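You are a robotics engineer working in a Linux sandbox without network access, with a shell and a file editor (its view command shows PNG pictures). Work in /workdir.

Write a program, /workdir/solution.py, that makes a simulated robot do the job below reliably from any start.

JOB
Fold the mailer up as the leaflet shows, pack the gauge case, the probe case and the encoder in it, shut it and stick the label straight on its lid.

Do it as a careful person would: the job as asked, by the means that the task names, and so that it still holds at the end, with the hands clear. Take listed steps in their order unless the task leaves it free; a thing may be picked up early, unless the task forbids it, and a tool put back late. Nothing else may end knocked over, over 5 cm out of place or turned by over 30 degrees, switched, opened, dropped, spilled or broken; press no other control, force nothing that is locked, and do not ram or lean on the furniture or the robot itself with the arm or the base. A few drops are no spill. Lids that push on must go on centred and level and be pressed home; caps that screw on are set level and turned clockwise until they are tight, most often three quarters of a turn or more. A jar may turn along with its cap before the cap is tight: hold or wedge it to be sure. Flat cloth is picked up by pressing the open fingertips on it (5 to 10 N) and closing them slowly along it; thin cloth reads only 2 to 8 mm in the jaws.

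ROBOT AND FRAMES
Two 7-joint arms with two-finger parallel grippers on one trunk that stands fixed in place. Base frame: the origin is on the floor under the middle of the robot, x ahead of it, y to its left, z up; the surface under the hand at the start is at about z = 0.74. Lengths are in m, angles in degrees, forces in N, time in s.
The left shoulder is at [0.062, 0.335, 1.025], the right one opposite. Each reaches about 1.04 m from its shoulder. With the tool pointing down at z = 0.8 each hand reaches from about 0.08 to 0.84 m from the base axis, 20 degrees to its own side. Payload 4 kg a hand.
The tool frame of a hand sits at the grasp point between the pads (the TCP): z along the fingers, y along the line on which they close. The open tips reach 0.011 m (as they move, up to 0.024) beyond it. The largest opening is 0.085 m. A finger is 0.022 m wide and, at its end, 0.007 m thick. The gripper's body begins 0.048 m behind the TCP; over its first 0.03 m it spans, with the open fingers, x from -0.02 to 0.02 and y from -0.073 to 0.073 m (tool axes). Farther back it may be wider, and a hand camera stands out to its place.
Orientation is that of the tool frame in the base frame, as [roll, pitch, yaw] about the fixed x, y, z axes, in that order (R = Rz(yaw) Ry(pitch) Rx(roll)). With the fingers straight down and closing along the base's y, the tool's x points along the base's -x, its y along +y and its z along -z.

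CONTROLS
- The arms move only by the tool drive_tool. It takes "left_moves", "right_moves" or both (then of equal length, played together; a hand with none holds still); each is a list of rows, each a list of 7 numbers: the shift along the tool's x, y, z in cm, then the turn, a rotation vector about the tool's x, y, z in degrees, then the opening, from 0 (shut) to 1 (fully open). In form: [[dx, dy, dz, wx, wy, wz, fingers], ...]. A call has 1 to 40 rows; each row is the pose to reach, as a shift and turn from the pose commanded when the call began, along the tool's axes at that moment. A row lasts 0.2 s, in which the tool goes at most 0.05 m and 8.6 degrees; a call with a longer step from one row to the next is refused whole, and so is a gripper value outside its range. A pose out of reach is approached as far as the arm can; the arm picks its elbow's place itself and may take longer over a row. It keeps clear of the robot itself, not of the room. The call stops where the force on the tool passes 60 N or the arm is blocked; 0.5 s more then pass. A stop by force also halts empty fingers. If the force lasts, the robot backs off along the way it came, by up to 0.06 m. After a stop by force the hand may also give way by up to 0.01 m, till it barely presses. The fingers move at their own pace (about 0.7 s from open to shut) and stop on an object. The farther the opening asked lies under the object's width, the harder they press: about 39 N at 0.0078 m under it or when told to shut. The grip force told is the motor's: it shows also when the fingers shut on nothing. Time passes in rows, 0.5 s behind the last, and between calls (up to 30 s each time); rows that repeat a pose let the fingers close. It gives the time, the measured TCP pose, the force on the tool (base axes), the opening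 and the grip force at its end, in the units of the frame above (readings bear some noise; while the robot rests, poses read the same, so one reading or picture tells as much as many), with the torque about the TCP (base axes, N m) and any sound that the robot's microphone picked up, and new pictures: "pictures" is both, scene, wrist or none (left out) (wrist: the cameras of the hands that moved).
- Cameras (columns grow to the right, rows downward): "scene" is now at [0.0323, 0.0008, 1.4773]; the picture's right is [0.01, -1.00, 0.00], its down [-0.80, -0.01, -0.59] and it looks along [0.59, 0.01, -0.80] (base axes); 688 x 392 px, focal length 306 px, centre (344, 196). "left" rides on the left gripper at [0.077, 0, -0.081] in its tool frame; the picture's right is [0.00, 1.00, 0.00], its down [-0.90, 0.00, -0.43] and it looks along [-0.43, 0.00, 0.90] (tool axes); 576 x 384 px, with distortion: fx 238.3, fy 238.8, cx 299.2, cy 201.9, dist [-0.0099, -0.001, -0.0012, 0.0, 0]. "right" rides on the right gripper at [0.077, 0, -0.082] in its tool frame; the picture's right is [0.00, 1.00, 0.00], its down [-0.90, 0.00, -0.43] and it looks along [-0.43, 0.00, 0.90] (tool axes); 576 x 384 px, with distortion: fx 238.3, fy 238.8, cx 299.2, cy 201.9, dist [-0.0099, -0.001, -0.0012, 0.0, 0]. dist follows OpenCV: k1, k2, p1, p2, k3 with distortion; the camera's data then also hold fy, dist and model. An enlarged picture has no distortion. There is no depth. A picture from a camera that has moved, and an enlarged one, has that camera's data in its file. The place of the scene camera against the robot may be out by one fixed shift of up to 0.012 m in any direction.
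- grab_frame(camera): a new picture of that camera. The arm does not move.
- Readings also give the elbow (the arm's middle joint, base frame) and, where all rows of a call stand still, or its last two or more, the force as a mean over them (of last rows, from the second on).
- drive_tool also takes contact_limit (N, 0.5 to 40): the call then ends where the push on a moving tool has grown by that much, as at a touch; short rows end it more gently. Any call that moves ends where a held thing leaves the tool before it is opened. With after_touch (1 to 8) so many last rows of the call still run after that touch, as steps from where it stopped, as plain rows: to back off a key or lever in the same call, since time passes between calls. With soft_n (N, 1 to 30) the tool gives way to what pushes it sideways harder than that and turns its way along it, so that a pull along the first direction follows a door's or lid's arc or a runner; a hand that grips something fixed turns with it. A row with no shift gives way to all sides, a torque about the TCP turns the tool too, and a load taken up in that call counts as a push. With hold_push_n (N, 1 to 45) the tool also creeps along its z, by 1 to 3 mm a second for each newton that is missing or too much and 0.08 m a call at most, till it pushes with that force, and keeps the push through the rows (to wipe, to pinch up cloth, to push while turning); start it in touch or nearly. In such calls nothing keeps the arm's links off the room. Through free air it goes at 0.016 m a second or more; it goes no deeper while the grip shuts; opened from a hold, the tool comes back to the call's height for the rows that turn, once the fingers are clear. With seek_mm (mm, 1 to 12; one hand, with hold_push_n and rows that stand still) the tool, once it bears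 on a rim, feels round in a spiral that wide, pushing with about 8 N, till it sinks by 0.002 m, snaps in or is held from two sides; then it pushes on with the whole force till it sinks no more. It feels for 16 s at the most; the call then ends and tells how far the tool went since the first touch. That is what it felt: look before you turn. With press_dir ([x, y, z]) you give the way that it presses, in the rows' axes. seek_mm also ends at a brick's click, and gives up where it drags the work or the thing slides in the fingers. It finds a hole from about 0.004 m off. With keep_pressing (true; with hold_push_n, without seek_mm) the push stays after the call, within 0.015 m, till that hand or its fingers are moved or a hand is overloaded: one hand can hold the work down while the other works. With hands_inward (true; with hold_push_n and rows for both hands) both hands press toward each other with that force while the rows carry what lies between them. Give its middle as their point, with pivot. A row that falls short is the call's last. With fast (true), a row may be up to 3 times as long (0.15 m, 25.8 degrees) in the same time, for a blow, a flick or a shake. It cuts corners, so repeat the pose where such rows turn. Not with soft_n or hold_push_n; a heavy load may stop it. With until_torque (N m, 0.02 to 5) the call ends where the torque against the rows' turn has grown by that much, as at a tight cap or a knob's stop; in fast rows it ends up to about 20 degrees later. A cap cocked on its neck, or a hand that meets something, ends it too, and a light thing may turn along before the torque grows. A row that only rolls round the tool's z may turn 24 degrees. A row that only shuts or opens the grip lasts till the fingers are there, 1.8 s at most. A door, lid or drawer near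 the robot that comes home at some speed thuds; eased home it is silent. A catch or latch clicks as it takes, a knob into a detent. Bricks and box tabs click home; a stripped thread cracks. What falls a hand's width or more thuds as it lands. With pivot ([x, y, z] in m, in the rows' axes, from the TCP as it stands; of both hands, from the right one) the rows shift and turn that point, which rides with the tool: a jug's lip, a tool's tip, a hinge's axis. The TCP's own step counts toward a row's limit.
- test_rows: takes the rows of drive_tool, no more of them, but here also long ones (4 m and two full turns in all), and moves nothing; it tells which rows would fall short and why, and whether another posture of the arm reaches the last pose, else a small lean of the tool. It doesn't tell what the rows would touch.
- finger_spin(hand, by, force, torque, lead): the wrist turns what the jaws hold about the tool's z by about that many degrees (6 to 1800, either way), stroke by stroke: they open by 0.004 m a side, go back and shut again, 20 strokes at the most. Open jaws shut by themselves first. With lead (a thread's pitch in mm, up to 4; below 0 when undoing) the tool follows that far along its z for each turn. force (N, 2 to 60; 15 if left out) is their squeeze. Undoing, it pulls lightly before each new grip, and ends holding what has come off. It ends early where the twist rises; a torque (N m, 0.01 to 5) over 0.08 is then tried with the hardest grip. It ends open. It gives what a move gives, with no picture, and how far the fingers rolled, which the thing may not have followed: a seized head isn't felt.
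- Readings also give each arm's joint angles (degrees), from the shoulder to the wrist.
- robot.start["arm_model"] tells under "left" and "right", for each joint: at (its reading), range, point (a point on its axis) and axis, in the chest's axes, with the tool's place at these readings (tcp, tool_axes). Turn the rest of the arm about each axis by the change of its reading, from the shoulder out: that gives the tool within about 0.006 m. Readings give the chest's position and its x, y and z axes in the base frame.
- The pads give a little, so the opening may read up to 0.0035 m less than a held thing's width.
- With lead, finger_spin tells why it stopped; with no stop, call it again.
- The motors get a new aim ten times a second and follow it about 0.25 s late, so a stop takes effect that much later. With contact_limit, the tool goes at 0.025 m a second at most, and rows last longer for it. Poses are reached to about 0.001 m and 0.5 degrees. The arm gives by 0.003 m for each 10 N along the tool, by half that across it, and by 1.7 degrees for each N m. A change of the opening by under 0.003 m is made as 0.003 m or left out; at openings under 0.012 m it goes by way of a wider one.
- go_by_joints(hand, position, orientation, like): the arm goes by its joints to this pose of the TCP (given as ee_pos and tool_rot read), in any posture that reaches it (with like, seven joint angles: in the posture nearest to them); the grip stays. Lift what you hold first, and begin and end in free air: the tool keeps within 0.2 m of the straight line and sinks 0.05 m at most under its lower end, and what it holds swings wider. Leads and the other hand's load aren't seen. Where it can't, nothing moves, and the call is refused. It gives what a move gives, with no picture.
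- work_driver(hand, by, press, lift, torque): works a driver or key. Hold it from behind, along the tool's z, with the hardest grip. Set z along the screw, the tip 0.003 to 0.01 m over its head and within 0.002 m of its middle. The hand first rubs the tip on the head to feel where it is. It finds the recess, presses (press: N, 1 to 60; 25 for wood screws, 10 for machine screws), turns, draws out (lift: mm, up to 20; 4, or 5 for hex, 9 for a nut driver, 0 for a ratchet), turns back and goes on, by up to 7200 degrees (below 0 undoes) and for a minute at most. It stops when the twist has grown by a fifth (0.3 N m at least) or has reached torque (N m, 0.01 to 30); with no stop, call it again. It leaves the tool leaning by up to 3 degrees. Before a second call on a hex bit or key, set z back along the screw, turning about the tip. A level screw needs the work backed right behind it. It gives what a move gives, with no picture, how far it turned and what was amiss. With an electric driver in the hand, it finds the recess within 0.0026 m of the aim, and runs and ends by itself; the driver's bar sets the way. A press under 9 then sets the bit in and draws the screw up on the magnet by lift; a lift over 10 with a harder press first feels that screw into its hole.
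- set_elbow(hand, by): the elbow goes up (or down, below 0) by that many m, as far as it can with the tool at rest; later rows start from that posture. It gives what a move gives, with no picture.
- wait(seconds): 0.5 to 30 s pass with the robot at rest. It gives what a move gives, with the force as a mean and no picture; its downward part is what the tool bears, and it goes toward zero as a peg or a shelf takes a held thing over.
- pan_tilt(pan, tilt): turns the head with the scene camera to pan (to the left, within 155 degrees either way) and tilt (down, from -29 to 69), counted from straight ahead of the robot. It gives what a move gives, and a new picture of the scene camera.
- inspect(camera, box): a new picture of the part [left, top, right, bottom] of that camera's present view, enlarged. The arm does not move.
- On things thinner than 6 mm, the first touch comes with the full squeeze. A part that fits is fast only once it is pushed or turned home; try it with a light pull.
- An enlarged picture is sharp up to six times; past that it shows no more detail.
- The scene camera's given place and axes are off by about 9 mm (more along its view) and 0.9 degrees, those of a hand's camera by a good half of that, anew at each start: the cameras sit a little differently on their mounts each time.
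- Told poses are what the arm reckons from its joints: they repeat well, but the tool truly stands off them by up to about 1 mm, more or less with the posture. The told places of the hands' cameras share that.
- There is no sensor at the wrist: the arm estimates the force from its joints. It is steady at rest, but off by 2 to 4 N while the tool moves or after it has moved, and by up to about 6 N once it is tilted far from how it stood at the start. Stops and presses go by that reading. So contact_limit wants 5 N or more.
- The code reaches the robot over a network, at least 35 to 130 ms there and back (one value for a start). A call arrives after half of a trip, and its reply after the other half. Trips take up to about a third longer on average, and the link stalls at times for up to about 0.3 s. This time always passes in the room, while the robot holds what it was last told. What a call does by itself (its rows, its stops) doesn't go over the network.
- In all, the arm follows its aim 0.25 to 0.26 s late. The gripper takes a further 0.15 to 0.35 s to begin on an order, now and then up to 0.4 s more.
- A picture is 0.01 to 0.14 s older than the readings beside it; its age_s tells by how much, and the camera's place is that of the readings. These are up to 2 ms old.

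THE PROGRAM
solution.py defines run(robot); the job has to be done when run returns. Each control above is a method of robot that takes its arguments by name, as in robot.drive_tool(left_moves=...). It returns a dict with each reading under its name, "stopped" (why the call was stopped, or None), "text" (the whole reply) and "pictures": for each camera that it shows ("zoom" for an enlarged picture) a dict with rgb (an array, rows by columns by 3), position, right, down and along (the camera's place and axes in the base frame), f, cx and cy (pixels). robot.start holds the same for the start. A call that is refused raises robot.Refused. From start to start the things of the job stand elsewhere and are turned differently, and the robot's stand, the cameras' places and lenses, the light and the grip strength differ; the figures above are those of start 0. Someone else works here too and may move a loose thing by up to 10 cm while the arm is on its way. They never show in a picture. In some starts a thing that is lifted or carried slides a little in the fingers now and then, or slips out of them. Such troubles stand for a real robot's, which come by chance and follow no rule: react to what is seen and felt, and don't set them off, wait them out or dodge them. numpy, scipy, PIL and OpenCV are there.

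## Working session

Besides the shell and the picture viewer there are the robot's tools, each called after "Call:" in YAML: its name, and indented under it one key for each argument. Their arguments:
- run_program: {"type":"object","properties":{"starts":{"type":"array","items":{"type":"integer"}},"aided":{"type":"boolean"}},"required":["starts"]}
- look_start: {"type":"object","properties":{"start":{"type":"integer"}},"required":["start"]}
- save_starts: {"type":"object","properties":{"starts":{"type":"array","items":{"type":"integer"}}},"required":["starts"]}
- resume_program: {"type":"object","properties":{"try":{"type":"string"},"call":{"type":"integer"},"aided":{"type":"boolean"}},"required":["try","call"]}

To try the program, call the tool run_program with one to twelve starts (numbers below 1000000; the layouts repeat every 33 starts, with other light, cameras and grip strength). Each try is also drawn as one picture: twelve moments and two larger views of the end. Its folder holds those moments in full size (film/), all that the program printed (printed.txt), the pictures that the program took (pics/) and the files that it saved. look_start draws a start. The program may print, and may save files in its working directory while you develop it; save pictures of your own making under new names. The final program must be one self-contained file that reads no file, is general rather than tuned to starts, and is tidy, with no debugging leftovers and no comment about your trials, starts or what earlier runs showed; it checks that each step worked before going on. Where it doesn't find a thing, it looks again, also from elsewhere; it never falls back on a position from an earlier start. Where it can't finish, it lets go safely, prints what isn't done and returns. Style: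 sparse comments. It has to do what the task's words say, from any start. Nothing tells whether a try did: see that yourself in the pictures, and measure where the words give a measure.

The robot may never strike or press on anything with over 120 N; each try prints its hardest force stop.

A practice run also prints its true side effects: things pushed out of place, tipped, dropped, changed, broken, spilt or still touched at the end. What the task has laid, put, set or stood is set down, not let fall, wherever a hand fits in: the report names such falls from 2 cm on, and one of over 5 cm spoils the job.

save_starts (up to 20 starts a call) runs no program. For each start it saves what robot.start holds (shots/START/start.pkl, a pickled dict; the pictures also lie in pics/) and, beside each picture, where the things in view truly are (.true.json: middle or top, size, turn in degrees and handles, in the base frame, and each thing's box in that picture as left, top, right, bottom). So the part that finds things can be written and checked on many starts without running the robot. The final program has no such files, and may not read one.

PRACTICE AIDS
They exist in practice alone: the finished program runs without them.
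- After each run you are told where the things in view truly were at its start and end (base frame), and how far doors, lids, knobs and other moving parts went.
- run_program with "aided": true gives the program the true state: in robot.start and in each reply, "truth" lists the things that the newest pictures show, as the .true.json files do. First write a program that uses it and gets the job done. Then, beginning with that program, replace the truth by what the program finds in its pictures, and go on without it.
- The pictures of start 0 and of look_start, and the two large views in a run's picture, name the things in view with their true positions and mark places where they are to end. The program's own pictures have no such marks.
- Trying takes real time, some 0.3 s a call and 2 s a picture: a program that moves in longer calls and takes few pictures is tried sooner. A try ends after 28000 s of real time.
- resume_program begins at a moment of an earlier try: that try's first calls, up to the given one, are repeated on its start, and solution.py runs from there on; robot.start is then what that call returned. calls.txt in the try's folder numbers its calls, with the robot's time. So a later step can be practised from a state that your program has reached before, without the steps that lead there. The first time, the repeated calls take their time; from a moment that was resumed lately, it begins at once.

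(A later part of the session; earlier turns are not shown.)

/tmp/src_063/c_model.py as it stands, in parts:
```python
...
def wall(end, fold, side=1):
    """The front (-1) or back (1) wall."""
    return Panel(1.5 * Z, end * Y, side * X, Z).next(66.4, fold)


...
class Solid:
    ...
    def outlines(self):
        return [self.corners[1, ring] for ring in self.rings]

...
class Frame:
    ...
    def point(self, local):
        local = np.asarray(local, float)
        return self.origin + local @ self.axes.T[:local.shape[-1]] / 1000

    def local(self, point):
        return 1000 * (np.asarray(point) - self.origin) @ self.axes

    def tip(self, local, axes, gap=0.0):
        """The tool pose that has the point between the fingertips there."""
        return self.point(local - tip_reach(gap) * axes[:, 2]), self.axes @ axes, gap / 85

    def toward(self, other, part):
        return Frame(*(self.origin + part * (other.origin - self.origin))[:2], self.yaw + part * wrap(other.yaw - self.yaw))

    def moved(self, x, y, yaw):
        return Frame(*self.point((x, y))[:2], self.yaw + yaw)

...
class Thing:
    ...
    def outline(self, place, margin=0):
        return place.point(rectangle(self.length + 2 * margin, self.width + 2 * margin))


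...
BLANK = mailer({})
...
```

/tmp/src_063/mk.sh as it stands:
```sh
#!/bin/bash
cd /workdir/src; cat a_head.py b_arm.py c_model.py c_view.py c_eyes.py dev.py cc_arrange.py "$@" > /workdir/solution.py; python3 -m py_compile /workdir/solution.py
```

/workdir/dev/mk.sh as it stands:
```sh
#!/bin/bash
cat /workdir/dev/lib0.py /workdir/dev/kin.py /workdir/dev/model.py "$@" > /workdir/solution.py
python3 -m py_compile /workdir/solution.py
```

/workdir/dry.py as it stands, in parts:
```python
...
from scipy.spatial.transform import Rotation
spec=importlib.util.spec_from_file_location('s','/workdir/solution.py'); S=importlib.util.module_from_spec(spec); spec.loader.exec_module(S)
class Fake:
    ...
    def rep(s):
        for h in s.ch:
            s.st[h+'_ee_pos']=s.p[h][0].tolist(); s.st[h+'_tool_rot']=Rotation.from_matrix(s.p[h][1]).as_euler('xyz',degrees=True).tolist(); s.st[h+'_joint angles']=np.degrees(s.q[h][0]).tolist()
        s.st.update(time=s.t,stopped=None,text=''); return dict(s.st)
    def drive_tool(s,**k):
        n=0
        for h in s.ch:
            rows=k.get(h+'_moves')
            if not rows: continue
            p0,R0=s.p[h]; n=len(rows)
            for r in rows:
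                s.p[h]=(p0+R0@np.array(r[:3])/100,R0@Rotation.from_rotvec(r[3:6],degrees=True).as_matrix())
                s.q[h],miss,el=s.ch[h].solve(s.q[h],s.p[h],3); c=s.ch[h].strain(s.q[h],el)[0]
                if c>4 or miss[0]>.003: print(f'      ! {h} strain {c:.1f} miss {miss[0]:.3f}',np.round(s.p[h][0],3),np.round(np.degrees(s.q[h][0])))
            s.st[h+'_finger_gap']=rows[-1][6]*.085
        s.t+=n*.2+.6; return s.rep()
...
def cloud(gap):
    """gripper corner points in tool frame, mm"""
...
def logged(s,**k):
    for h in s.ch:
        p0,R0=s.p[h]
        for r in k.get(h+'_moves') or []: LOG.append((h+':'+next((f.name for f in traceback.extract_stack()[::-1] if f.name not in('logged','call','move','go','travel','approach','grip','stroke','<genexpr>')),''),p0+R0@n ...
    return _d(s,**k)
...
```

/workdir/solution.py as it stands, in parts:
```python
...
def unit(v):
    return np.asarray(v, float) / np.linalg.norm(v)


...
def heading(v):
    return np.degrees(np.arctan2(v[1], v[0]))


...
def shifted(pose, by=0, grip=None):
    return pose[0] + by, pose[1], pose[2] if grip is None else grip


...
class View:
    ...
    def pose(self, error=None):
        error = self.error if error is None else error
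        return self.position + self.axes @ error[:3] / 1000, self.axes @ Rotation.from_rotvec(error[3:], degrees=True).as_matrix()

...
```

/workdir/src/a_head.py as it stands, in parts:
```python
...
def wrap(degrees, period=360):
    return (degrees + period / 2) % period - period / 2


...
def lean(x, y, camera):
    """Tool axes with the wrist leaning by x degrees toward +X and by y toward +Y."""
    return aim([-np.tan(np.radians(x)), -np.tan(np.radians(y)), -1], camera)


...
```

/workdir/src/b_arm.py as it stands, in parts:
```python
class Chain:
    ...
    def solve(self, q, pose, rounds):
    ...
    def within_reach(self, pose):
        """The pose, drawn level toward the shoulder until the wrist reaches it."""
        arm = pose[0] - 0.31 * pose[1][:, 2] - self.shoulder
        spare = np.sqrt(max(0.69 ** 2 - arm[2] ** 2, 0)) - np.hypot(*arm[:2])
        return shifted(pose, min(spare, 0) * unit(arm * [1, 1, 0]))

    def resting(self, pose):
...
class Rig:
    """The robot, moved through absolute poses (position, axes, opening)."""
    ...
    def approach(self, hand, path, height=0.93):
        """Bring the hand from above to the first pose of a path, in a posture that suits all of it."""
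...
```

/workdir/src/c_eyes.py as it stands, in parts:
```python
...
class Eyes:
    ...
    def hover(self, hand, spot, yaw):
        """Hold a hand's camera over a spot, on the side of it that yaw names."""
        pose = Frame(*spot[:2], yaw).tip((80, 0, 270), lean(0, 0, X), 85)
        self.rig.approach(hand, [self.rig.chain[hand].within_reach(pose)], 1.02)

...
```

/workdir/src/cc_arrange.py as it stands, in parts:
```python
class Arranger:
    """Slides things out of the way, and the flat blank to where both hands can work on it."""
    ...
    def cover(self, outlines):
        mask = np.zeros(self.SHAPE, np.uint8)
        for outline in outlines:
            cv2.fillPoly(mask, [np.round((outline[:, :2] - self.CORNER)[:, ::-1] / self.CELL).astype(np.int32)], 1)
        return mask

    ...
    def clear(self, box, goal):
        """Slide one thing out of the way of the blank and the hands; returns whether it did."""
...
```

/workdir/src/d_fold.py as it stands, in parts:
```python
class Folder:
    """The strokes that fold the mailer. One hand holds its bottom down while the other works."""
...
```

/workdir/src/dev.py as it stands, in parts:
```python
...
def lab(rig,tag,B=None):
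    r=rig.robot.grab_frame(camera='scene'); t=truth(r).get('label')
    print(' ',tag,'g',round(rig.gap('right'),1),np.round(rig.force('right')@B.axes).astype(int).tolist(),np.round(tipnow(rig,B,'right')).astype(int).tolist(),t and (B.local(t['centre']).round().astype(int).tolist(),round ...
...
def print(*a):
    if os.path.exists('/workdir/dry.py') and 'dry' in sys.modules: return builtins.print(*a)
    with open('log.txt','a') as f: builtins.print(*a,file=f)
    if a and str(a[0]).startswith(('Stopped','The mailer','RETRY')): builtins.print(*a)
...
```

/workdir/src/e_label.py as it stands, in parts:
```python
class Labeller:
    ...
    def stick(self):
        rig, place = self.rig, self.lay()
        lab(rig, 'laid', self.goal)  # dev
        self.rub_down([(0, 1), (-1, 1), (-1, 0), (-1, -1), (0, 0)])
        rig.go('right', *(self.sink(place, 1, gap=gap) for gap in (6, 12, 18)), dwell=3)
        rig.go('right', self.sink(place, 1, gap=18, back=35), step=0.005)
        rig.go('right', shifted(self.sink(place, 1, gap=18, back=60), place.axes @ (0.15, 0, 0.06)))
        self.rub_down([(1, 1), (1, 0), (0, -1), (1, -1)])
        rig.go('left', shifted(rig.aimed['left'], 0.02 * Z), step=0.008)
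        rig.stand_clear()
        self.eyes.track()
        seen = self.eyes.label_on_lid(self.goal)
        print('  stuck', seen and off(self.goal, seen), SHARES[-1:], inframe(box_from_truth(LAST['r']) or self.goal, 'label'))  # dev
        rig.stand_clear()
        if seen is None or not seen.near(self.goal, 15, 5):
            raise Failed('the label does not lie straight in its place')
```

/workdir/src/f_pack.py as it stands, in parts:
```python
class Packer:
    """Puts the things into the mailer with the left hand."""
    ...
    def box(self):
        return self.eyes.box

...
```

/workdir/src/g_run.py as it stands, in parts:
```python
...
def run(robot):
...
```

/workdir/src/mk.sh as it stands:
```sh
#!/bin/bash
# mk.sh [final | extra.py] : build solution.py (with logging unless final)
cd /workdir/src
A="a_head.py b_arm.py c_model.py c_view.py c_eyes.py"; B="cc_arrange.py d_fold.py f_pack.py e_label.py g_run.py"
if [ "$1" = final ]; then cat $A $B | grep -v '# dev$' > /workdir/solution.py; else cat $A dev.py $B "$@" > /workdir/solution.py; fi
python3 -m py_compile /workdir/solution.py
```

```bash
cd /workdir; cat > sweep.py <<'E'
"""Dry runs on random layouts: planning failures, strain, collisions with feeder / things / wall."""
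import sys,time,builtins,traceback; sys.path.insert(0,'/workdir')
import dry; from dry import *
import cv2; cv2.setNumThreads(1)
F=S.Frame; W={}
def layout(seed):
    g=np.random.default_rng(seed); u=g.uniform
    while True:
        e=u(.30,.46); lab=F(e+u(.12,.42),u(-.5,-.22),u(-128,-50)); box=F(e+u(.1,.25),u(-.15,.21),u(-140,-60) if u()<.85 else u(-180,60))
        if lab.origin[0]>.79: continue
        A=S.Arranger(None,None); m=A.cover([box.point(p*1.03) for p in S.BLANK.outlines()]); P=box.point(S.BLANK.corners[1])
        if P[:,0].min()<e-.06 or P[:,0].max()>e+.56 or (m&A.cover([lab.point(A.FEEDER)])).any(): continue
        T={}
        for t in S.THINGS:
            for _ in range(50):
                f=F(e+u(.05,.51),u(.08,.56),u(-180,180)); c=A.cover([t.outline(f,12)])
                if f.origin[0]<.89 and np.hypot(*f.origin[:2])<.97 and not (c&m).any(): T[t]=f; m=m|c; break
        if len(T)==3: return dict(e=e,lab=lab,box=box,T=T,g=g,packed=0,notes=[],worst={})
E_=S.Eyes
def init(s,rig): s.rig=rig; s.box=None; s.folds={}; s.edge=W['e']; s.errors={}
E_.__init__=init; E_.view=lambda s,*a:None; S.CHECK=lambda *a:None
E_.reconcile=lambda s,v:1; E_.search=lambda s,*a:W['e']
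E_.blank=lambda s,*a:s.note(W['box'],{}); E_.label=lambda s:W['lab']
def closely(s): s.hover('right',W['lab'].origin,180); return W['lab']
E_.label_closely=closely; E_.label_at=lambda s,p:False
E_.things=lambda s,ts:{t:W['T'][t] for t in ts}
def track(s,ex=()):
    W['box']=W['box'].moved(*W['g'].normal(0,[1,1,.4])); s.note(W['box'],{**s.folds,**dict(ex)}); return True
E_.track=track; E_.carried=lambda *a:None; E_.contents=lambda s:20*W['packed']
def la(s): s.rig.approach('left',[s.box.tip((-107,0,208),S.lean(-35,0,-S.X))],.98); return 90
def lo(s,p,slope=0): s.rig.approach('left',[p.tip((0,20,175),S.lean(-22,0,-S.X))],.95); return p
E_.lid_angle=la; E_.label_on_lid=lo
def after(cls,name,fn):
    o=getattr(cls,name)
    def w(s,*a): r=o(s,*a); fn(s,*a); return r
    setattr(cls,name,w)
def slid(s,c):
    t=min(W['T'],key=lambda t:np.linalg.norm(W['T'][t].origin[:2]-c[0])); W['T'][t]=F(*(c[-1]+W['g'].normal(0,.003,2)),W['T'][t].yaw+W['g'].normal(0,4)); W['slides']=W.get('slides',0)+1
def dragged(s,b,g): W['box']=b.toward(g,1/np.ceil(abs(S.wrap(g.yaw-b.yaw))/62+1e-6)).moved(*W['g'].normal(0,[2.5,2.5,1]))
def stowed(s,t,a): W['packed']+=1; del W['T'][t]
after(S.Arranger,'slide',slid); after(S.Arranger,'drag',dragged); after(S.Packer,'stow',stowed)
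S.Rig.press=lambda s,h,n,deepest=0:np.zeros(3); S.Rig.force=lambda s,h:np.array([0,0,28.]); S.Folder.holds_card=lambda *a:True; S.Folder.latch=lambda *a:None; S.Packer.held=lambda *a:True
S.Folder.tip_height=lambda *a:20
for n in('look','lab','zoom','qs','FAILED','inframe','tof','box_from_truth'): setattr(S,n,lambda *a,**k:None)
S.LAST['r']=None
def pr(*a):
    if a and str(a[0]).startswith('Stopped'): W['notes'].append(a[0])
S.print=pr
def failed(rig,eyes,e): W['notes'].append(str([f.name for f in traceback.extract_tb(e.__traceback__)][1:]))
S.FAILED=failed
def tr(rig,h,what,pose=None):
    if isinstance(what,tuple): W['grip']=tuple(float(x) for x in what)
S.TRACE=tr
SKIP=('w','drive','call','move','go','travel','approach','grip','stroke','<genexpr>','note','hover','step')
def note(k,v):
    f=sys._getframe(1)
    while f.f_code.co_name in SKIP: f=f.f_back
    k=f.f_code.co_name+':'+k; W['worst'][k]=max(W['worst'].get(k,0),v)
def drive(s,**k):
    for h in s.ch:
        p0,R0=s.p[h]
        for r in k.get(h+'_moves') or []:
            s.p[h]=p,R=(p0+R0@np.array(r[:3])/100,R0@Rotation.from_rotvec(r[3:6],degrees=True).as_matrix()); ch=s.ch[h]
            s.q[h],miss,el=ch.solve(s.q[h],s.p[h],3); q=s.q[h][0]; room=np.degrees(np.minimum(q-ch.limits[:,0],ch.limits[:,1]-q))
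            if miss[0]>.003: note(h[0]+'miss',1000*miss[0])
            if room.min()<2: note(h[0]+'limit%d'%(room.argmin()+1),2-room.min())
            P=p+cloud(r[6]*85)@R.T/1000
            if h=='left' and max(P[:,1].max(),el[0,1]+.05)>max(.54,W['ymax']+.08): note('wall',1000*(max(P[:,1].max(),el[0,1]+.05)-.54))
            Q=W['lab'].local(P); d=np.minimum.reduce([64-abs(Q[:,0]),Q[:,1]+31,95-Q[:,1],75-Q[:,2]]).max()
            if d>0: note('feeder',d)
            for t,f in W['T'].items():
                Q=f.local(P); d=np.minimum.reduce([t.length/2+2-abs(Q[:,0]),t.width/2+2-abs(Q[:,1]),19-Q[:,2]]).max()
                if d>0: note('thing',d)
        if k.get(h+'_moves'): s.st[h+'_finger_gap']=r[6]*.085; s.t+=.2*len(k[h+'_moves'])+.6
    return s.rep()
Fake.drive_tool=drive; Fake.set_elbow=lambda s,**k:s.rep()
for seed in eval(sys.argv[1]):
    W.clear(); W.update(layout(seed)); W['ymax']=max(f.origin[1] for f in W['T'].values()); t=time.time(); r=Fake(seed%20); l=W['lab']; b=W['box']
    try: S.run(r)
    except Exception: W['notes'].append(traceback.format_exc()[-400:])
    bad={k:round(float(v)) for k,v in W['worst'].items() if not k.startswith(('slide:thing','take:thing','stow:thing'))}
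    builtins.print(seed,'e%.2f lab %.2f %.2f %d yaw %d'%(W['e'],*l.origin[:2],l.yaw,b.yaw),'s%d'%W.get('slides',0),W.get('grip',[''])[0],'cpu%d'%(time.time()-t),bad or '',*W['notes'],flush=True)
E
export OMP_NUM_THREADS=1 OPENBLAS_NUM_THREADS=1; (python3 sweep.py "range(0,6)" > /tmp/s0.txt 2>&1 & python3 sweep.py "range(6,12)" > /tmp/s1.txt 2>&1; wait); cat /tmp/s0.txt /tmp/s1.txt | cut -c1-400
```

```text
0 e0.44 lab 0.72 -0.42 -95 yaw -88 s2 0.1 cpu28 {'crack_back_crease:rlimit4': 2, 'hold:rlimit4': 2, 'peel:feeder': 3}
1 e0.38 lab 0.79 -0.46 -54 yaw -107 s2 1.7 cpu14 {'crack_back_crease:rlimit4': 1, 'hold:rlimit4': 1, 'stand_clear:llimit5': 4, 'take:llimit5': 4, 'peel:feeder': 3}
2 e0.34 lab 0.55 -0.27 -120 yaw -135 s8  cpu13 {'fold_front_wall:llimit4': 1, 'fold_ear:wall': 59, 'fold_ear:llimit4': 2, 'bend_tuck:rlimit4': 3, 'crease_tuck:rlimit4': 0} ['pack'] Stopped: the gauge case could not be packed. Not done: pack the three things, shut the lid, stick the label on.
3 e0.42 lab 0.57 -0.39 -87 yaw -63 s0 1.2 cpu24 {'crack_back_crease:rlimit4': 2, 'hold:rlimit4': 2, 'take:llimit4': 0, 'peel:feeder': 4}
4 e0.44 lab 0.72 -0.25 -90 yaw -91 s0 0.1 cpu26 {'crack_back_crease:rlimit4': 0, 'hold:rlimit4': 0, 'stand_clear:llimit5': 6, 'take:llimit5': 6, 'peel:feeder': 3}
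5 e0.37 lab 0.73 -0.43 -103 yaw -121 s0 0.1 cpu37 {'crack_back_crease:rlimit4': 1, 'hold:rlimit4': 1, 'take:wall': 81, 'peel:feeder': 3}
6 e0.35 lab 0.73 -0.48 -60 yaw -120 s0 2.1 cpu20 {'crack_back_crease:rlimit4': 4, 'hold:rlimit4': 3, 'peel:feeder': 3, 'stick:rlimit4': 2, 'stand_clear:rlimit4': 2, 'stand_clear:rmiss': 25}
7 e0.40 lab 0.79 -0.28 -110 yaw -74 s0 0.1 cpu23 {'crack_back_crease:rlimit4': 1, 'hold:rlimit4': 1, 'peel:feeder': 3}
8 e0.32 lab 0.58 -0.43 -107 yaw -106 s2 1.8 cpu17 {'calibrate:rlimit7': 5, 'crack_back_crease:rlimit4': 4, 'hold:rlimit4': 4, 'bend_tuck:rlimit4': 4, 'crease_tuck:rlimit4': 0, 'peel:feeder': 4, 'stick:rlimit4': 3, 'stand_clear:rlimit4': 3}
9 e0.40 lab 0.69 -0.43 -114 yaw -122 s1 0.1 cpu13 {'crack_back_crease:rlimit4': 3, 'hold:rlimit4': 2, 'peel:feeder': 3}
10 e0.37 lab 0.78 -0.27 -101 yaw -65 s1 0.2 cpu20 {'crack_back_crease:rlimit4': 2, 'hold:rlimit4': 1, 'peel:feeder': 3}
11 e0.45 lab 0.76 -0.40 -88 yaw -76 s1 0.2 cpu39 {'peel:feeder': 3}
```

```bash
cd /workdir; python3 - <<'E'
import sys; sys.path.insert(0,'/tmp'); from sub import sub
sub('b_arm.py',"""        \"\"\"The pose, drawn level toward the shoulder until the wrist reaches it.\"\"\"
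        arm = pose[0] - 0.31 * pose[1][:, 2] - self.shoulder
        spare = np.sqrt(max(0.69 ** 2 - arm[2] ** 2, 0)) - np.hypot(*arm[:2])
        return shifted(pose, min(spare, 0) * unit(arm * [1, 1, 0]))
""","""        \"\"\"The pose, moved level toward or away from the shoulder until the wrist reaches it.\"\"\"
        arm = pose[0] - 0.31 * pose[1][:, 2] - self.shoulder
        out, limits = np.hypot(*arm[:2]), np.sqrt(np.maximum(np.array([0.29, 0.69]) ** 2 - arm[2] ** 2, 0))
        return shifted(pose, (np.clip(out, *limits) - out) * unit(arm * [1, 1, 0]))
""")
s=open('/workdir/sweep.py').read()
s=s.replace("if lab.origin[0]>.79: continue","if lab.origin[0]>.79 or not(.6<np.hypot(*lab.origin[:2])<.86 and -47<S.heading(lab.origin)<-15): continue")
s=s.replace("note('wall',1000","note('wall'+('E' if el[0,1]+.05>P[:,1].max() else 'H'),1000").replace("'stow:thing'))","'stow:thing','peel:feeder')) and not('limit' in k and v<2.5)")
s=s.replace("'s%d'%","'box %.2f %.2f'%tuple(W['box'].origin[:2]),'s%d'%")
open('/workdir/sweep.py','w').write(s)
E
src/mk.sh; export OMP_NUM_THREADS=1 OPENBLAS_NUM_THREADS=1; cp solution.py /tmp/sol_sweep.py; sed -i "s#spec_from_file_location('s','/workdir/solution.py')#spec_from_file_location('s',__import__('os').environ.get('SOL','/workdir/solution.py'))#" dry.py; export SOL=/tmp/sol_sweep.py; (nohup python3 sweep.py "range(0,30)" > /tmp/s0.txt 2>&1 &) ; (nohup python3 sweep.py "range(30,60)" > /tmp/s1.txt 2>&1 &); sleep 1
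```

```text
(no output)
```

Call:
run_program:
  starts: [8,9,10,11,12,14]
  aided: true

```text
start 8: the program ran to its end; ended at 717 s after 295 calls; force stops 0; side effects: none; picture: runs/066_start8/film.png
truly, at the start (base frame, m): mailer middle [0.558, 0.203, 0.741], turned -139.0 degrees; gauge case middle [0.436, 0.497, 0.748], turned -153.0 degrees; mailer inside top [0.561, 0.2, 0.743], turned -139.0 degrees; probe case middle [0.655, 0.496, 0.748], turned -129.0 degrees; encoder middle [0.808, 0.408, 0.748], turned -92.0 degrees; label middle [0.455, -0.395, 0.815], turned -82.0 degrees; mailer right inner wall middle [0.388, 0.053, 0.741], turned to 0.0 degrees (shut 90.0, open 0.0); mailer left front ear middle [0.592, 0.369, 0.741], turned to -0.0 degrees (shut 90.0, open 0.0); mailer right wall top middle [0.418, 0.079, 0.741], turned to 0.0 degrees (shut 90.0, open 0.0); mailer right outer wall middle [0.449, 0.106, 0.741], turned to 0.0 degrees (shut 90.0, open 0.0); mailer right back ear middle [0.525, 0.036, 0.741], turned to 0.0 degrees (shut 90.0, open 0.0); mailer front wall middle [0.49, 0.281, 0.741], turned to 0.0 degrees (shut 90.0, open 0.0); mailer right front ear middle [0.389, 0.191, 0.741], turned to -0.0 degrees (shut 90.0, open 0.0); mailer left outer wall middle [0.668, 0.299, 0.741], turned to 0.0 degrees (shut 90.0, open 0.0); mailer left wall top middle [0.699, 0.326, 0.741], turned to 0.0 degrees (shut 90.0, open 0.0); mailer right lid wing middle [0.601, -0.036, 0.741], turned to 0.0 degrees (shut 90.0, open 0.0)
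truly, at the end (base frame, m): mailer middle [0.436, 0.041, 0.741], turned -92.0 degrees; gauge case middle [0.436, 0.497, 0.748], turned -153.0 degrees; mailer inside top [0.44, 0.041, 0.743], turned -92.0 degrees; probe case middle [0.655, 0.496, 0.748], turned -129.0 degrees; encoder middle [0.808, 0.408, 0.748], turned -92.0 degrees; label middle [0.455, -0.395, 0.815], turned -82.0 degrees; mailer left lid wing middle [0.481, 0.136, 0.884], turned to 91.2 degrees (shut 90.0, open 0.0); label feeder middle [0.488, -0.39, 0.777], turned -82.0 degrees; mailer tuck flap middle [0.495, 0.039, 0.976], turned to 31.4 degrees (shut 90.0, open 0.0); mailer left wall top middle [0.439, 0.146, 0.817], turned to 78.1 degrees (shut 90.0, open 0.0); mailer right lid wing middle [0.475, -0.056, 0.884], turned to 91.9 degrees (shut 90.0, open 0.0); mailer left outer wall middle [0.44, 0.15, 0.779], turned to 89.7 degrees (shut 90.0, open 0.0); mailer left front ear middle [0.403, 0.147, 0.778], turned to 89.6 degrees (shut 90.0, open 0.0); mailer left inner wall middle [0.439, 0.142, 0.781], turned to 101.2 degrees (shut 90.0, open 0.0); mailer left back ear middle [0.475, 0.145, 0.777], turned to 89.6 degrees (shut 90.0, open 0.0); mailer lid middle [0.506, 0.039, 0.881], turned to -4.3 degrees (shut 90.0, open 0.0)
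truly, parts that move: mailer right inner wall turns from 90 (shut) to 0 (open) degrees: 0 at the start, 0 to 122.2 on the way, 102.1 at the end; mailer left front ear turns from 90 (shut) to 0 (open) degrees: -0 at the start, -77.9 to 169.8 on the way, 89.6 at the end; mailer right wall top turns from 90 (shut) to 0 (open) degrees: 0 at the start, 0 to 79.6 on the way, 77.2 at the end; mailer right outer wall turns from 90 (shut) to 0 (open) degrees: 0 at the start, -0.1 to 90.4 on the way, 89.8 at the end; mailer right back ear turns from 90 (shut) to 0 (open) degrees: 0 at the start, -78.9 to 163.7 on the way, 89.6 at the end; mailer front wall turns from 90 (shut) to 0 (open) degrees: 0 at the start, -0.1 to 161.5 on the way, 89.6 at the end; mailer right front ear turns from 90 (shut) to 0 (open) degrees: -0 at the start, -77.9 to 169.3 on the way, 89.6 at the end; mailer left outer wall turns from 90 (shut) to 0 (open) degrees: 0 at the start, 0 to 90.4 on the way, 89.7 at the end
Stopped: a fold met more resistance than it should. Not done: fold the mailer, pack the three things, shut the lid, stick the label on.

start 9: the program ran to its end; ended at 914 s after 402 calls; force stops 0; side effects: none; picture: runs/066_start9/film.png
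truly, at the start (base frame, m): mailer middle [0.535, 0.012, 0.741], turned -88.0 degrees; gauge case middle [0.569, 0.414, 0.748], turned -107.0 degrees; mailer inside top [0.539, 0.012, 0.743], turned -88.0 degrees; probe case middle [0.703, 0.259, 0.748], turned -161.0 degrees; encoder middle [0.857, 0.192, 0.748], turned 159.0 degrees; label middle [0.756, -0.344, 0.815], turned -51.0 degrees; mailer right front ear middle [0.438, -0.128, 0.741], turned to -0.0 degrees (shut 90.0, open 0.0); mailer left front ear middle [0.427, 0.142, 0.741], turned to -0.0 degrees (shut 90.0, open 0.0); mailer right wall top middle [0.543, -0.175, 0.741], turned to 0.0 degrees (shut 90.0, open 0.0); mailer right outer wall middle [0.541, -0.134, 0.741], turned to -0.0 degrees (shut 90.0, open 0.0); mailer right inner wall middle [0.545, -0.215, 0.741], turned to 0.0 degrees (shut 90.0, open 0.0); mailer left wall top middle [0.527, 0.198, 0.741], turned to 0.0 degrees (shut 90.0, open 0.0); mailer left inner wall middle [0.525, 0.239, 0.741], turned to 0.0 degrees (shut 90.0, open 0.0); mailer left outer wall middle [0.529, 0.157, 0.741], turned to -0.0 degrees (shut 90.0, open 0.0); mailer front wall middle [0.431, 0.007, 0.741], turned to 0.0 degrees (shut 90.0, open 0.0); mailer right back ear middle [0.643, -0.119, 0.741], turned to 0.0 degrees (shut 90.0, open 0.0)
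truly, at the end (base frame, m): label middle [0.482, 0.005, 0.816], turned -91.0 degrees; mailer left wall top middle [0.488, 0.133, 0.817], turned to 80.6 degrees (shut 90.0, open 0.0); mailer left outer wall middle [0.489, 0.136, 0.779], turned to 89.7 degrees (shut 90.0, open 0.0); mailer left inner wall middle [0.488, 0.129, 0.781], turned to 98.8 degrees (shut 90.0, open 0.0); mailer right wall top middle [0.483, -0.077, 0.817], turned to 79.5 degrees (shut 90.0, open 0.0); mailer right outer wall middle [0.483, -0.08, 0.779], turned to 89.7 degrees (shut 90.0, open 0.0); mailer right inner wall middle [0.483, -0.073, 0.781], turned to 99.8 degrees (shut 90.0, open 0.0); mailer lid middle [0.486, 0.028, 0.814], turned to 91.1 degrees (shut 90.0, open 0.0)
truly, parts that move: mailer right front ear turns from 90 (shut) to 0 (open) degrees: -0 at the start, -78.1 to 169.8 on the way, 89.6 at the end; mailer left front ear turns from 90 (shut) to 0 (open) degrees: -0 at the start, -78.1 to 168.5 on the way, 89.6 at the end; mailer right wall top turns from 90 (shut) to 0 (open) degrees: 0 at the start, 0 to 80.4 on the way, 79.5 at the end; mailer right outer wall turns from 90 (shut) to 0 (open) degrees: -0 at the start, -0 to 90.3 on the way, 89.7 at the end; mailer right inner wall turns from 90 (shut) to 0 (open) degrees: 0 at the start, -0.1 to 110.1 on the way, 99.8 at the end; mailer left wall top turns from 90 (shut) to 0 (open) degrees: 0 at the start, 0 to 80.8 on the way, 80.6 at the end; mailer left inner wall turns from 90 (shut) to 0 (open) degrees: 0 at the start, -0.1 to 108.8 on the way, 98.8 at the end; mailer left outer wall turns from 90 (shut) to 0 (open) degrees: -0 at the start, -0 to 90.3 on the way, 89.7 at the end
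The mailer is folded, packed, shut and labelled.

start 10: the program ran to its end; ended at 922 s after 424 calls; force stops 0; side effects: none; picture: runs/066_start10/film.png
truly, at the start (base frame, m): mailer middle [0.546, 0.031, 0.741], turned -70.0 degrees; gauge case middle [0.576, 0.514, 0.748], turned 6.0 degrees; mailer inside top [0.55, 0.032, 0.743], turned -70.0 degrees; probe case middle [0.813, 0.379, 0.748], turned 40.0 degrees; encoder middle [0.515, 0.364, 0.748], turned 69.0 degrees; label middle [0.742, -0.219, 0.815], turned -106.0 degrees; mailer front wall middle [0.449, -0.005, 0.741], turned to 0.0 degrees (shut 90.0, open 0.0); mailer left inner wall middle [0.469, 0.244, 0.741], turned to 0.0 degrees (shut 90.0, open 0.0); mailer left front ear middle [0.404, 0.123, 0.741], turned to -0.0 degrees (shut 90.0, open 0.0); mailer right front ear middle [0.496, -0.131, 0.741], turned to -0.0 degrees (shut 90.0, open 0.0); mailer left wall top middle [0.482, 0.206, 0.741], turned to 0.0 degrees (shut 90.0, open 0.0); mailer left outer wall middle [0.496, 0.168, 0.741], turned to -0.0 degrees (shut 90.0, open 0.0); mailer left back ear middle [0.597, 0.193, 0.741], turned to 0.0 degrees (shut 90.0, open 0.0); mailer right outer wall middle [0.596, -0.106, 0.741], turned to -0.0 degrees (shut 90.0, open 0.0); mailer left lid wing middle [0.698, 0.219, 0.741], turned to 0.0 degrees (shut 90.0, open 0.0); mailer right wall top middle [0.61, -0.145, 0.741], turned to 0.0 degrees (shut 90.0, open 0.0)
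truly, at the end (base frame, m): label middle [0.472, 0.032, 0.816], turned -91.0 degrees; mailer left wall top middle [0.477, 0.158, 0.817], turned to 78.8 degrees (shut 90.0, open 0.0); mailer left outer wall middle [0.477, 0.162, 0.779], turned to 89.7 degrees (shut 90.0, open 0.0); mailer left inner wall middle [0.476, 0.155, 0.781], turned to 100.6 degrees (shut 90.0, open 0.0); mailer right wall top middle [0.474, -0.052, 0.817], turned to 77.2 degrees (shut 90.0, open 0.0); mailer lid middle [0.475, 0.053, 0.814], turned to 91.0 degrees (shut 90.0, open 0.0); mailer front wall middle [0.408, 0.054, 0.779], turned to 89.3 degrees (shut 90.0, open 0.0); mailer tuck flap middle [0.411, 0.054, 0.778], turned to 88.6 degrees (shut 90.0, open 0.0); mailer right outer wall middle [0.474, -0.055, 0.779], turned to 89.8 degrees (shut 90.0, open 0.0); mailer right inner wall middle [0.474, -0.048, 0.781], turned to 102.1 degrees (shut 90.0, open 0.0)
truly, parts that move: mailer front wall turns from 90 (shut) to 0 (open) degrees: 0 at the start, -0.1 to 161.6 on the way, 89.3 at the end; mailer left inner wall turns from 90 (shut) to 0 (open) degrees: 0 at the start, -0.1 to 122.9 on the way, 100.6 at the end; mailer left front ear turns from 90 (shut) to 0 (open) degrees: -0 at the start, -78 to 172 on the way, 89.6 at the end; mailer right front ear turns from 90 (shut) to 0 (open) degrees: -0 at the start, -78 to 170.3 on the way, 89.6 at the end; mailer left wall top turns from 90 (shut) to 0 (open) degrees: 0 at the start, 0 to 81.7 on the way, 78.8 at the end; mailer left outer wall turns from 90 (shut) to 0 (open) degrees: -0 at the start, -0 to 90.3 on the way, 89.7 at the end; mailer left back ear turns from 90 (shut) to 0 (open) degrees: 0 at the start, -78.9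 to 168 on the way, 89.6 at the end; mailer right outer wall turns from 90 (shut) to 0 (open) degrees: -0 at the start, -0 to 90.4 on the way, 89.8 at the end
The mailer is folded, packed, shut and labelled.

start 11: the program ran to its end; ended at 155 s after 94 calls; force stops 0; side effects: none; picture: runs/066_start11/film.png
truly, at the start (base frame, m): mailer middle [0.473, 0.073, 0.741], turned -100.0 degrees; gauge case middle [0.439, 0.378, 0.748], turned 25.0 degrees; mailer inside top [0.477, 0.072, 0.743], turned -100.0 degrees; probe case middle [0.659, 0.323, 0.748], turned -100.0 degrees; encoder middle [0.839, 0.211, 0.748], turned -99.0 degrees; label middle [0.662, -0.393, 0.815], turned -108.0 degrees; mailer right back ear middle [0.552, -0.078, 0.741], turned to 0.0 degrees (shut 90.0, open 0.0); mailer left inner wall middle [0.512, 0.297, 0.741], turned to 0.0 degrees (shut 90.0, open 0.0); mailer left wall top middle [0.505, 0.257, 0.741], turned to 0.0 degrees (shut 90.0, open 0.0); mailer right outer wall middle [0.449, -0.071, 0.741], turned to -0.0 degrees (shut 90.0, open 0.0); mailer right wall top middle [0.442, -0.111, 0.741], turned to 0.0 degrees (shut 90.0, open 0.0); mailer left outer wall middle [0.498, 0.217, 0.741], turned to -0.0 degrees (shut 90.0, open 0.0); mailer right inner wall middle [0.435, -0.151, 0.741], turned to 0.0 degrees (shut 90.0, open 0.0); mailer right lid wing middle [0.656, -0.086, 0.741], turned to 0.0 degrees (shut 90.0, open 0.0); mailer left back ear middle [0.597, 0.188, 0.741], turned to 0.0 degrees (shut 90.0, open 0.0); mailer back wall middle [0.576, 0.055, 0.741], turned to -0.0 degrees (shut 90.0, open 0.0)
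truly, at the end (base frame, m): mailer middle [0.473, 0.073, 0.741], turned -100.0 degrees; gauge case middle [0.439, 0.412, 0.748], turned 25.0 degrees; mailer inside top [0.477, 0.072, 0.743], turned -100.0 degrees; probe case middle [0.659, 0.377, 0.748], turned -100.0 degrees; encoder middle [0.763, 0.348, 0.748], turned -87.0 degrees; label middle [0.662, -0.393, 0.815], turned -108.0 degrees; mailer left inner wall middle [0.512, 0.297, 0.741], turned to 0.0 degrees (shut 90.0, open 0.0); mailer left wall top middle [0.505, 0.257, 0.741], turned to 0.0 degrees (shut 90.0, open 0.0); mailer left front ear middle [0.395, 0.223, 0.741], turned to -0.0 degrees (shut 90.0, open 0.0); mailer left outer wall middle [0.498, 0.217, 0.741], turned to -0.0 degrees (shut 90.0, open 0.0); mailer right inner wall middle [0.435, -0.151, 0.741], turned to 0.0 degrees (shut 90.0, open 0.0); label feeder middle [0.694, -0.403, 0.777], turned -108.0 degrees; mailer left back ear middle [0.597, 0.188, 0.741], turned to 0.0 degrees (shut 90.0, open 0.0); mailer right wall top middle [0.442, -0.111, 0.741], turned to 0.0 degrees (shut 90.0, open 0.0)
truly, parts that move: mailer right back ear turns from 90 (shut) to 0 (open) degrees: 0 at the start, 0 to 0 on the way, 0 at the end; mailer left inner wall turns from 90 (shut) to 0 (open) degrees: 0 at the start, 0 to 0 on the way, 0 at the end; mailer left wall top turns from 90 (shut) to 0 (open) degrees: 0 at the start, 0 to 0 on the way, 0 at the end; mailer right outer wall turns from 90 (shut) to 0 (open) degrees: -0 at the start, -0 to -0 on the way, -0 at the end; mailer right wall top turns from 90 (shut) to 0 (open) degrees: 0 at the start, 0 to 0 on the way, 0 at the end; mailer left outer wall turns from 90 (shut) to 0 (open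) degrees: -0 at the start, -0 to -0 on the way, -0 at the end; mailer right inner wall turns from 90 (shut) to 0 (open) degrees: 0 at the start, 0 to 0 on the way, 0 at the end; mailer right lid wing turns from 90 (shut) to 0 (open) degrees: 0 at the start, 0 to 0 on the way, 0 at the end
Stopped: the gauge case or probe case or encoder was not found. Not done: lay the blank ready, fold the mailer, pack the three things, shut the lid, stick the label on.

start 12: the program ran to its end; ended at 999 s after 426 calls; force stops 0; side effects: none; picture: runs/066_start12/film.png
truly, at the start (base frame, m): mailer middle [0.588, -0.044, 0.741], turned -92.0 degrees; gauge case middle [0.887, 0.369, 0.748], turned 142.0 degrees; mailer inside top [0.592, -0.044, 0.743], turned -92.0 degrees; probe case middle [0.629, 0.316, 0.748], turned 30.0 degrees; encoder middle [0.644, 0.416, 0.748], turned -170.0 degrees; label middle [0.734, -0.368, 0.815], turned -124.0 degrees; mailer right front ear middle [0.481, -0.176, 0.741], turned to -0.0 degrees (shut 90.0, open 0.0); mailer right outer wall middle [0.583, -0.189, 0.741], turned to 0.0 degrees (shut 90.0, open 0.0); mailer right wall top middle [0.582, -0.23, 0.741], turned to 0.0 degrees (shut 90.0, open 0.0); mailer right inner wall middle [0.581, -0.271, 0.741], turned to 0.0 degrees (shut 90.0, open 0.0); mailer front wall middle [0.484, -0.041, 0.741], turned to 0.0 degrees (shut 90.0, open 0.0); mailer left inner wall middle [0.594, 0.184, 0.741], turned to 0.0 degrees (shut 90.0, open 0.0); mailer right back ear middle [0.686, -0.181, 0.741], turned to 0.0 degrees (shut 90.0, open 0.0); mailer left wall top middle [0.593, 0.143, 0.741], turned to 0.0 degrees (shut 90.0, open 0.0); mailer left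 front ear middle [0.489, 0.094, 0.741], turned to -0.0 degrees (shut 90.0, open 0.0); mailer back wall middle [0.692, -0.046, 0.741], turned to -0.0 degrees (shut 90.0, open 0.0)
truly, at the end (base frame, m): label middle [0.494, 0.011, 0.816], turned -91.0 degrees; mailer left wall top middle [0.496, 0.139, 0.817], turned to 77.8 degrees (shut 90.0, open 0.0); mailer left inner wall middle [0.496, 0.136, 0.781], turned to 101.5 degrees (shut 90.0, open 0.0); mailer right wall top middle [0.493, -0.071, 0.817], turned to 80.3 degrees (shut 90.0, open 0.0); mailer right outer wall middle [0.493, -0.074, 0.779], turned to 89.7 degrees (shut 90.0, open 0.0); mailer right lid wing middle [0.494, -0.062, 0.786], turned to 91.0 degrees (shut 90.0, open 0.0); mailer right inner wall middle [0.493, -0.067, 0.781], turned to 99.1 degrees (shut 90.0, open 0.0); mailer lid middle [0.495, 0.034, 0.814], turned to 91.0 degrees (shut 90.0, open 0.0)
truly, parts that move: mailer right front ear turns from 90 (shut) to 0 (open) degrees: -0 at the start, -77.7 to 168.1 on the way, 89.6 at the end; mailer right outer wall turns from 90 (shut) to 0 (open) degrees: 0 at the start, 0 to 90.3 on the way, 89.7 at the end; mailer right wall top turns from 90 (shut) to 0 (open) degrees: 0 at the start, 0 to 83.1 on the way, 80.3 at the end; mailer right inner wall turns from 90 (shut) to 0 (open) degrees: 0 at the start, -0.1 to 123.3 on the way, 99.1 at the end; mailer front wall turns from 90 (shut) to 0 (open) degrees: 0 at the start, -1.1 to 161.4 on the way, 89.3 at the end; mailer left inner wall turns from 90 (shut) to 0 (open) degrees: 0 at the start, -0.1 to 122.8 on the way, 101.5 at the end; mailer right back ear turns from 90 (shut) to 0 (open) degrees: 0 at the start, -78.9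 to 165.2 on the way, 89.6 at the end; mailer left wall top turns from 90 (shut) to 0 (open) degrees: 0 at the start, 0 to 80.3 on the way, 77.8 at the end
The mailer is folded, packed, shut and labelled.

start 14: the program ran to its end; ended at 936 s after 433 calls; force stops 0; side effects: none; picture: runs/066_start14/film.png
truly, at the start (base frame, m): mailer middle [0.543, -0.089, 0.741], turned -104.0 degrees; gauge case middle [0.598, 0.266, 0.748], turned 98.0 degrees; mailer inside top [0.547, -0.09, 0.743], turned -104.0 degrees; probe case middle [0.492, 0.224, 0.748], turned 57.0 degrees; encoder middle [0.547, 0.369, 0.748], turned 132.0 degrees; label middle [0.632, -0.484, 0.815], turned -116.0 degrees; mailer right outer wall middle [0.509, -0.23, 0.741], turned to -0.0 degrees (shut 90.0, open 0.0); mailer right wall top middle [0.499, -0.27, 0.741], turned to 0.0 degrees (shut 90.0, open 0.0); mailer right front ear middle [0.411, -0.195, 0.741], turned to -0.0 degrees (shut 90.0, open 0.0); mailer right back ear middle [0.611, -0.244, 0.741], turned to 0.0 degrees (shut 90.0, open 0.0); mailer front wall middle [0.442, -0.064, 0.741], turned to 0.0 degrees (shut 90.0, open 0.0); mailer back wall middle [0.644, -0.113, 0.741], turned to -0.0 degrees (shut 90.0, open 0.0); mailer right inner wall middle [0.489, -0.309, 0.741], turned to 0.0 degrees (shut 90.0, open 0.0); mailer right lid wing middle [0.714, -0.26, 0.741], turned to 0.0 degrees (shut 90.0, open 0.0); mailer left outer wall middle [0.578, 0.053, 0.741], turned to -0.0 degrees (shut 90.0, open 0.0); mailer lid middle [0.744, -0.138, 0.741], turned to -0.0 degrees (shut 90.0, open 0.0)
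truly, at the end (base frame, m): label middle [0.484, 0.016, 0.816], turned -92.0 degrees; mailer left wall top middle [0.488, 0.141, 0.817], turned to 77.9 degrees (shut 90.0, open 0.0); mailer left outer wall middle [0.488, 0.145, 0.779], turned to 89.7 degrees (shut 90.0, open 0.0); mailer left inner wall middle [0.488, 0.138, 0.781], turned to 101.4 degrees (shut 90.0, open 0.0); mailer right wall top middle [0.482, -0.069, 0.817], turned to 83.1 degrees (shut 90.0, open 0.0); label feeder middle [0.662, -0.498, 0.777], turned -116.0 degrees; mailer right outer wall middle [0.482, -0.072, 0.779], turned to 89.7 degrees (shut 90.0, open 0.0); mailer lid middle [0.485, 0.036, 0.814], turned to 91.1 degrees (shut 90.0, open 0.0); mailer right inner wall middle [0.482, -0.065, 0.78], turned to 96.3 degrees (shut 90.0, open 0.0); mailer right lid wing middle [0.483, -0.059, 0.786], turned to 92.9 degrees (shut 90.0, open 0.0)
truly, parts that move: mailer right outer wall turns from 90 (shut) to 0 (open) degrees: -0 at the start, -0 to 90.3 on the way, 89.7 at the end; mailer right wall top turns from 90 (shut) to 0 (open) degrees: 0 at the start, 0 to 85.8 on the way, 83.1 at the end; mailer right front ear turns from 90 (shut) to 0 (open) degrees: -0 at the start, -77.6 to 170.1 on the way, 89.6 at the end; mailer right back ear turns from 90 (shut) to 0 (open) degrees: 0 at the start, -78.8 to 164.6 on the way, 89.6 at the end; mailer front wall turns from 90 (shut) to 0 (open) degrees: 0 at the start, -1 to 161.4 on the way, 89.4 at the end; mailer back wall turns from 90 (shut) to 0 (open) degrees: -0 at the start, -0 to 162 on the way, 90.9 at the end; mailer right inner wall turns from 90 (shut) to 0 (open) degrees: 0 at the start, -0.1 to 121.5 on the way, 96.3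 at the end; mailer right lid wing turns from 90 (shut) to 0 (open) degrees: 0 at the start, -0.4 to 172 on the way, 92.9 at the end
The mailer is folded, packed, shut and labelled.
```

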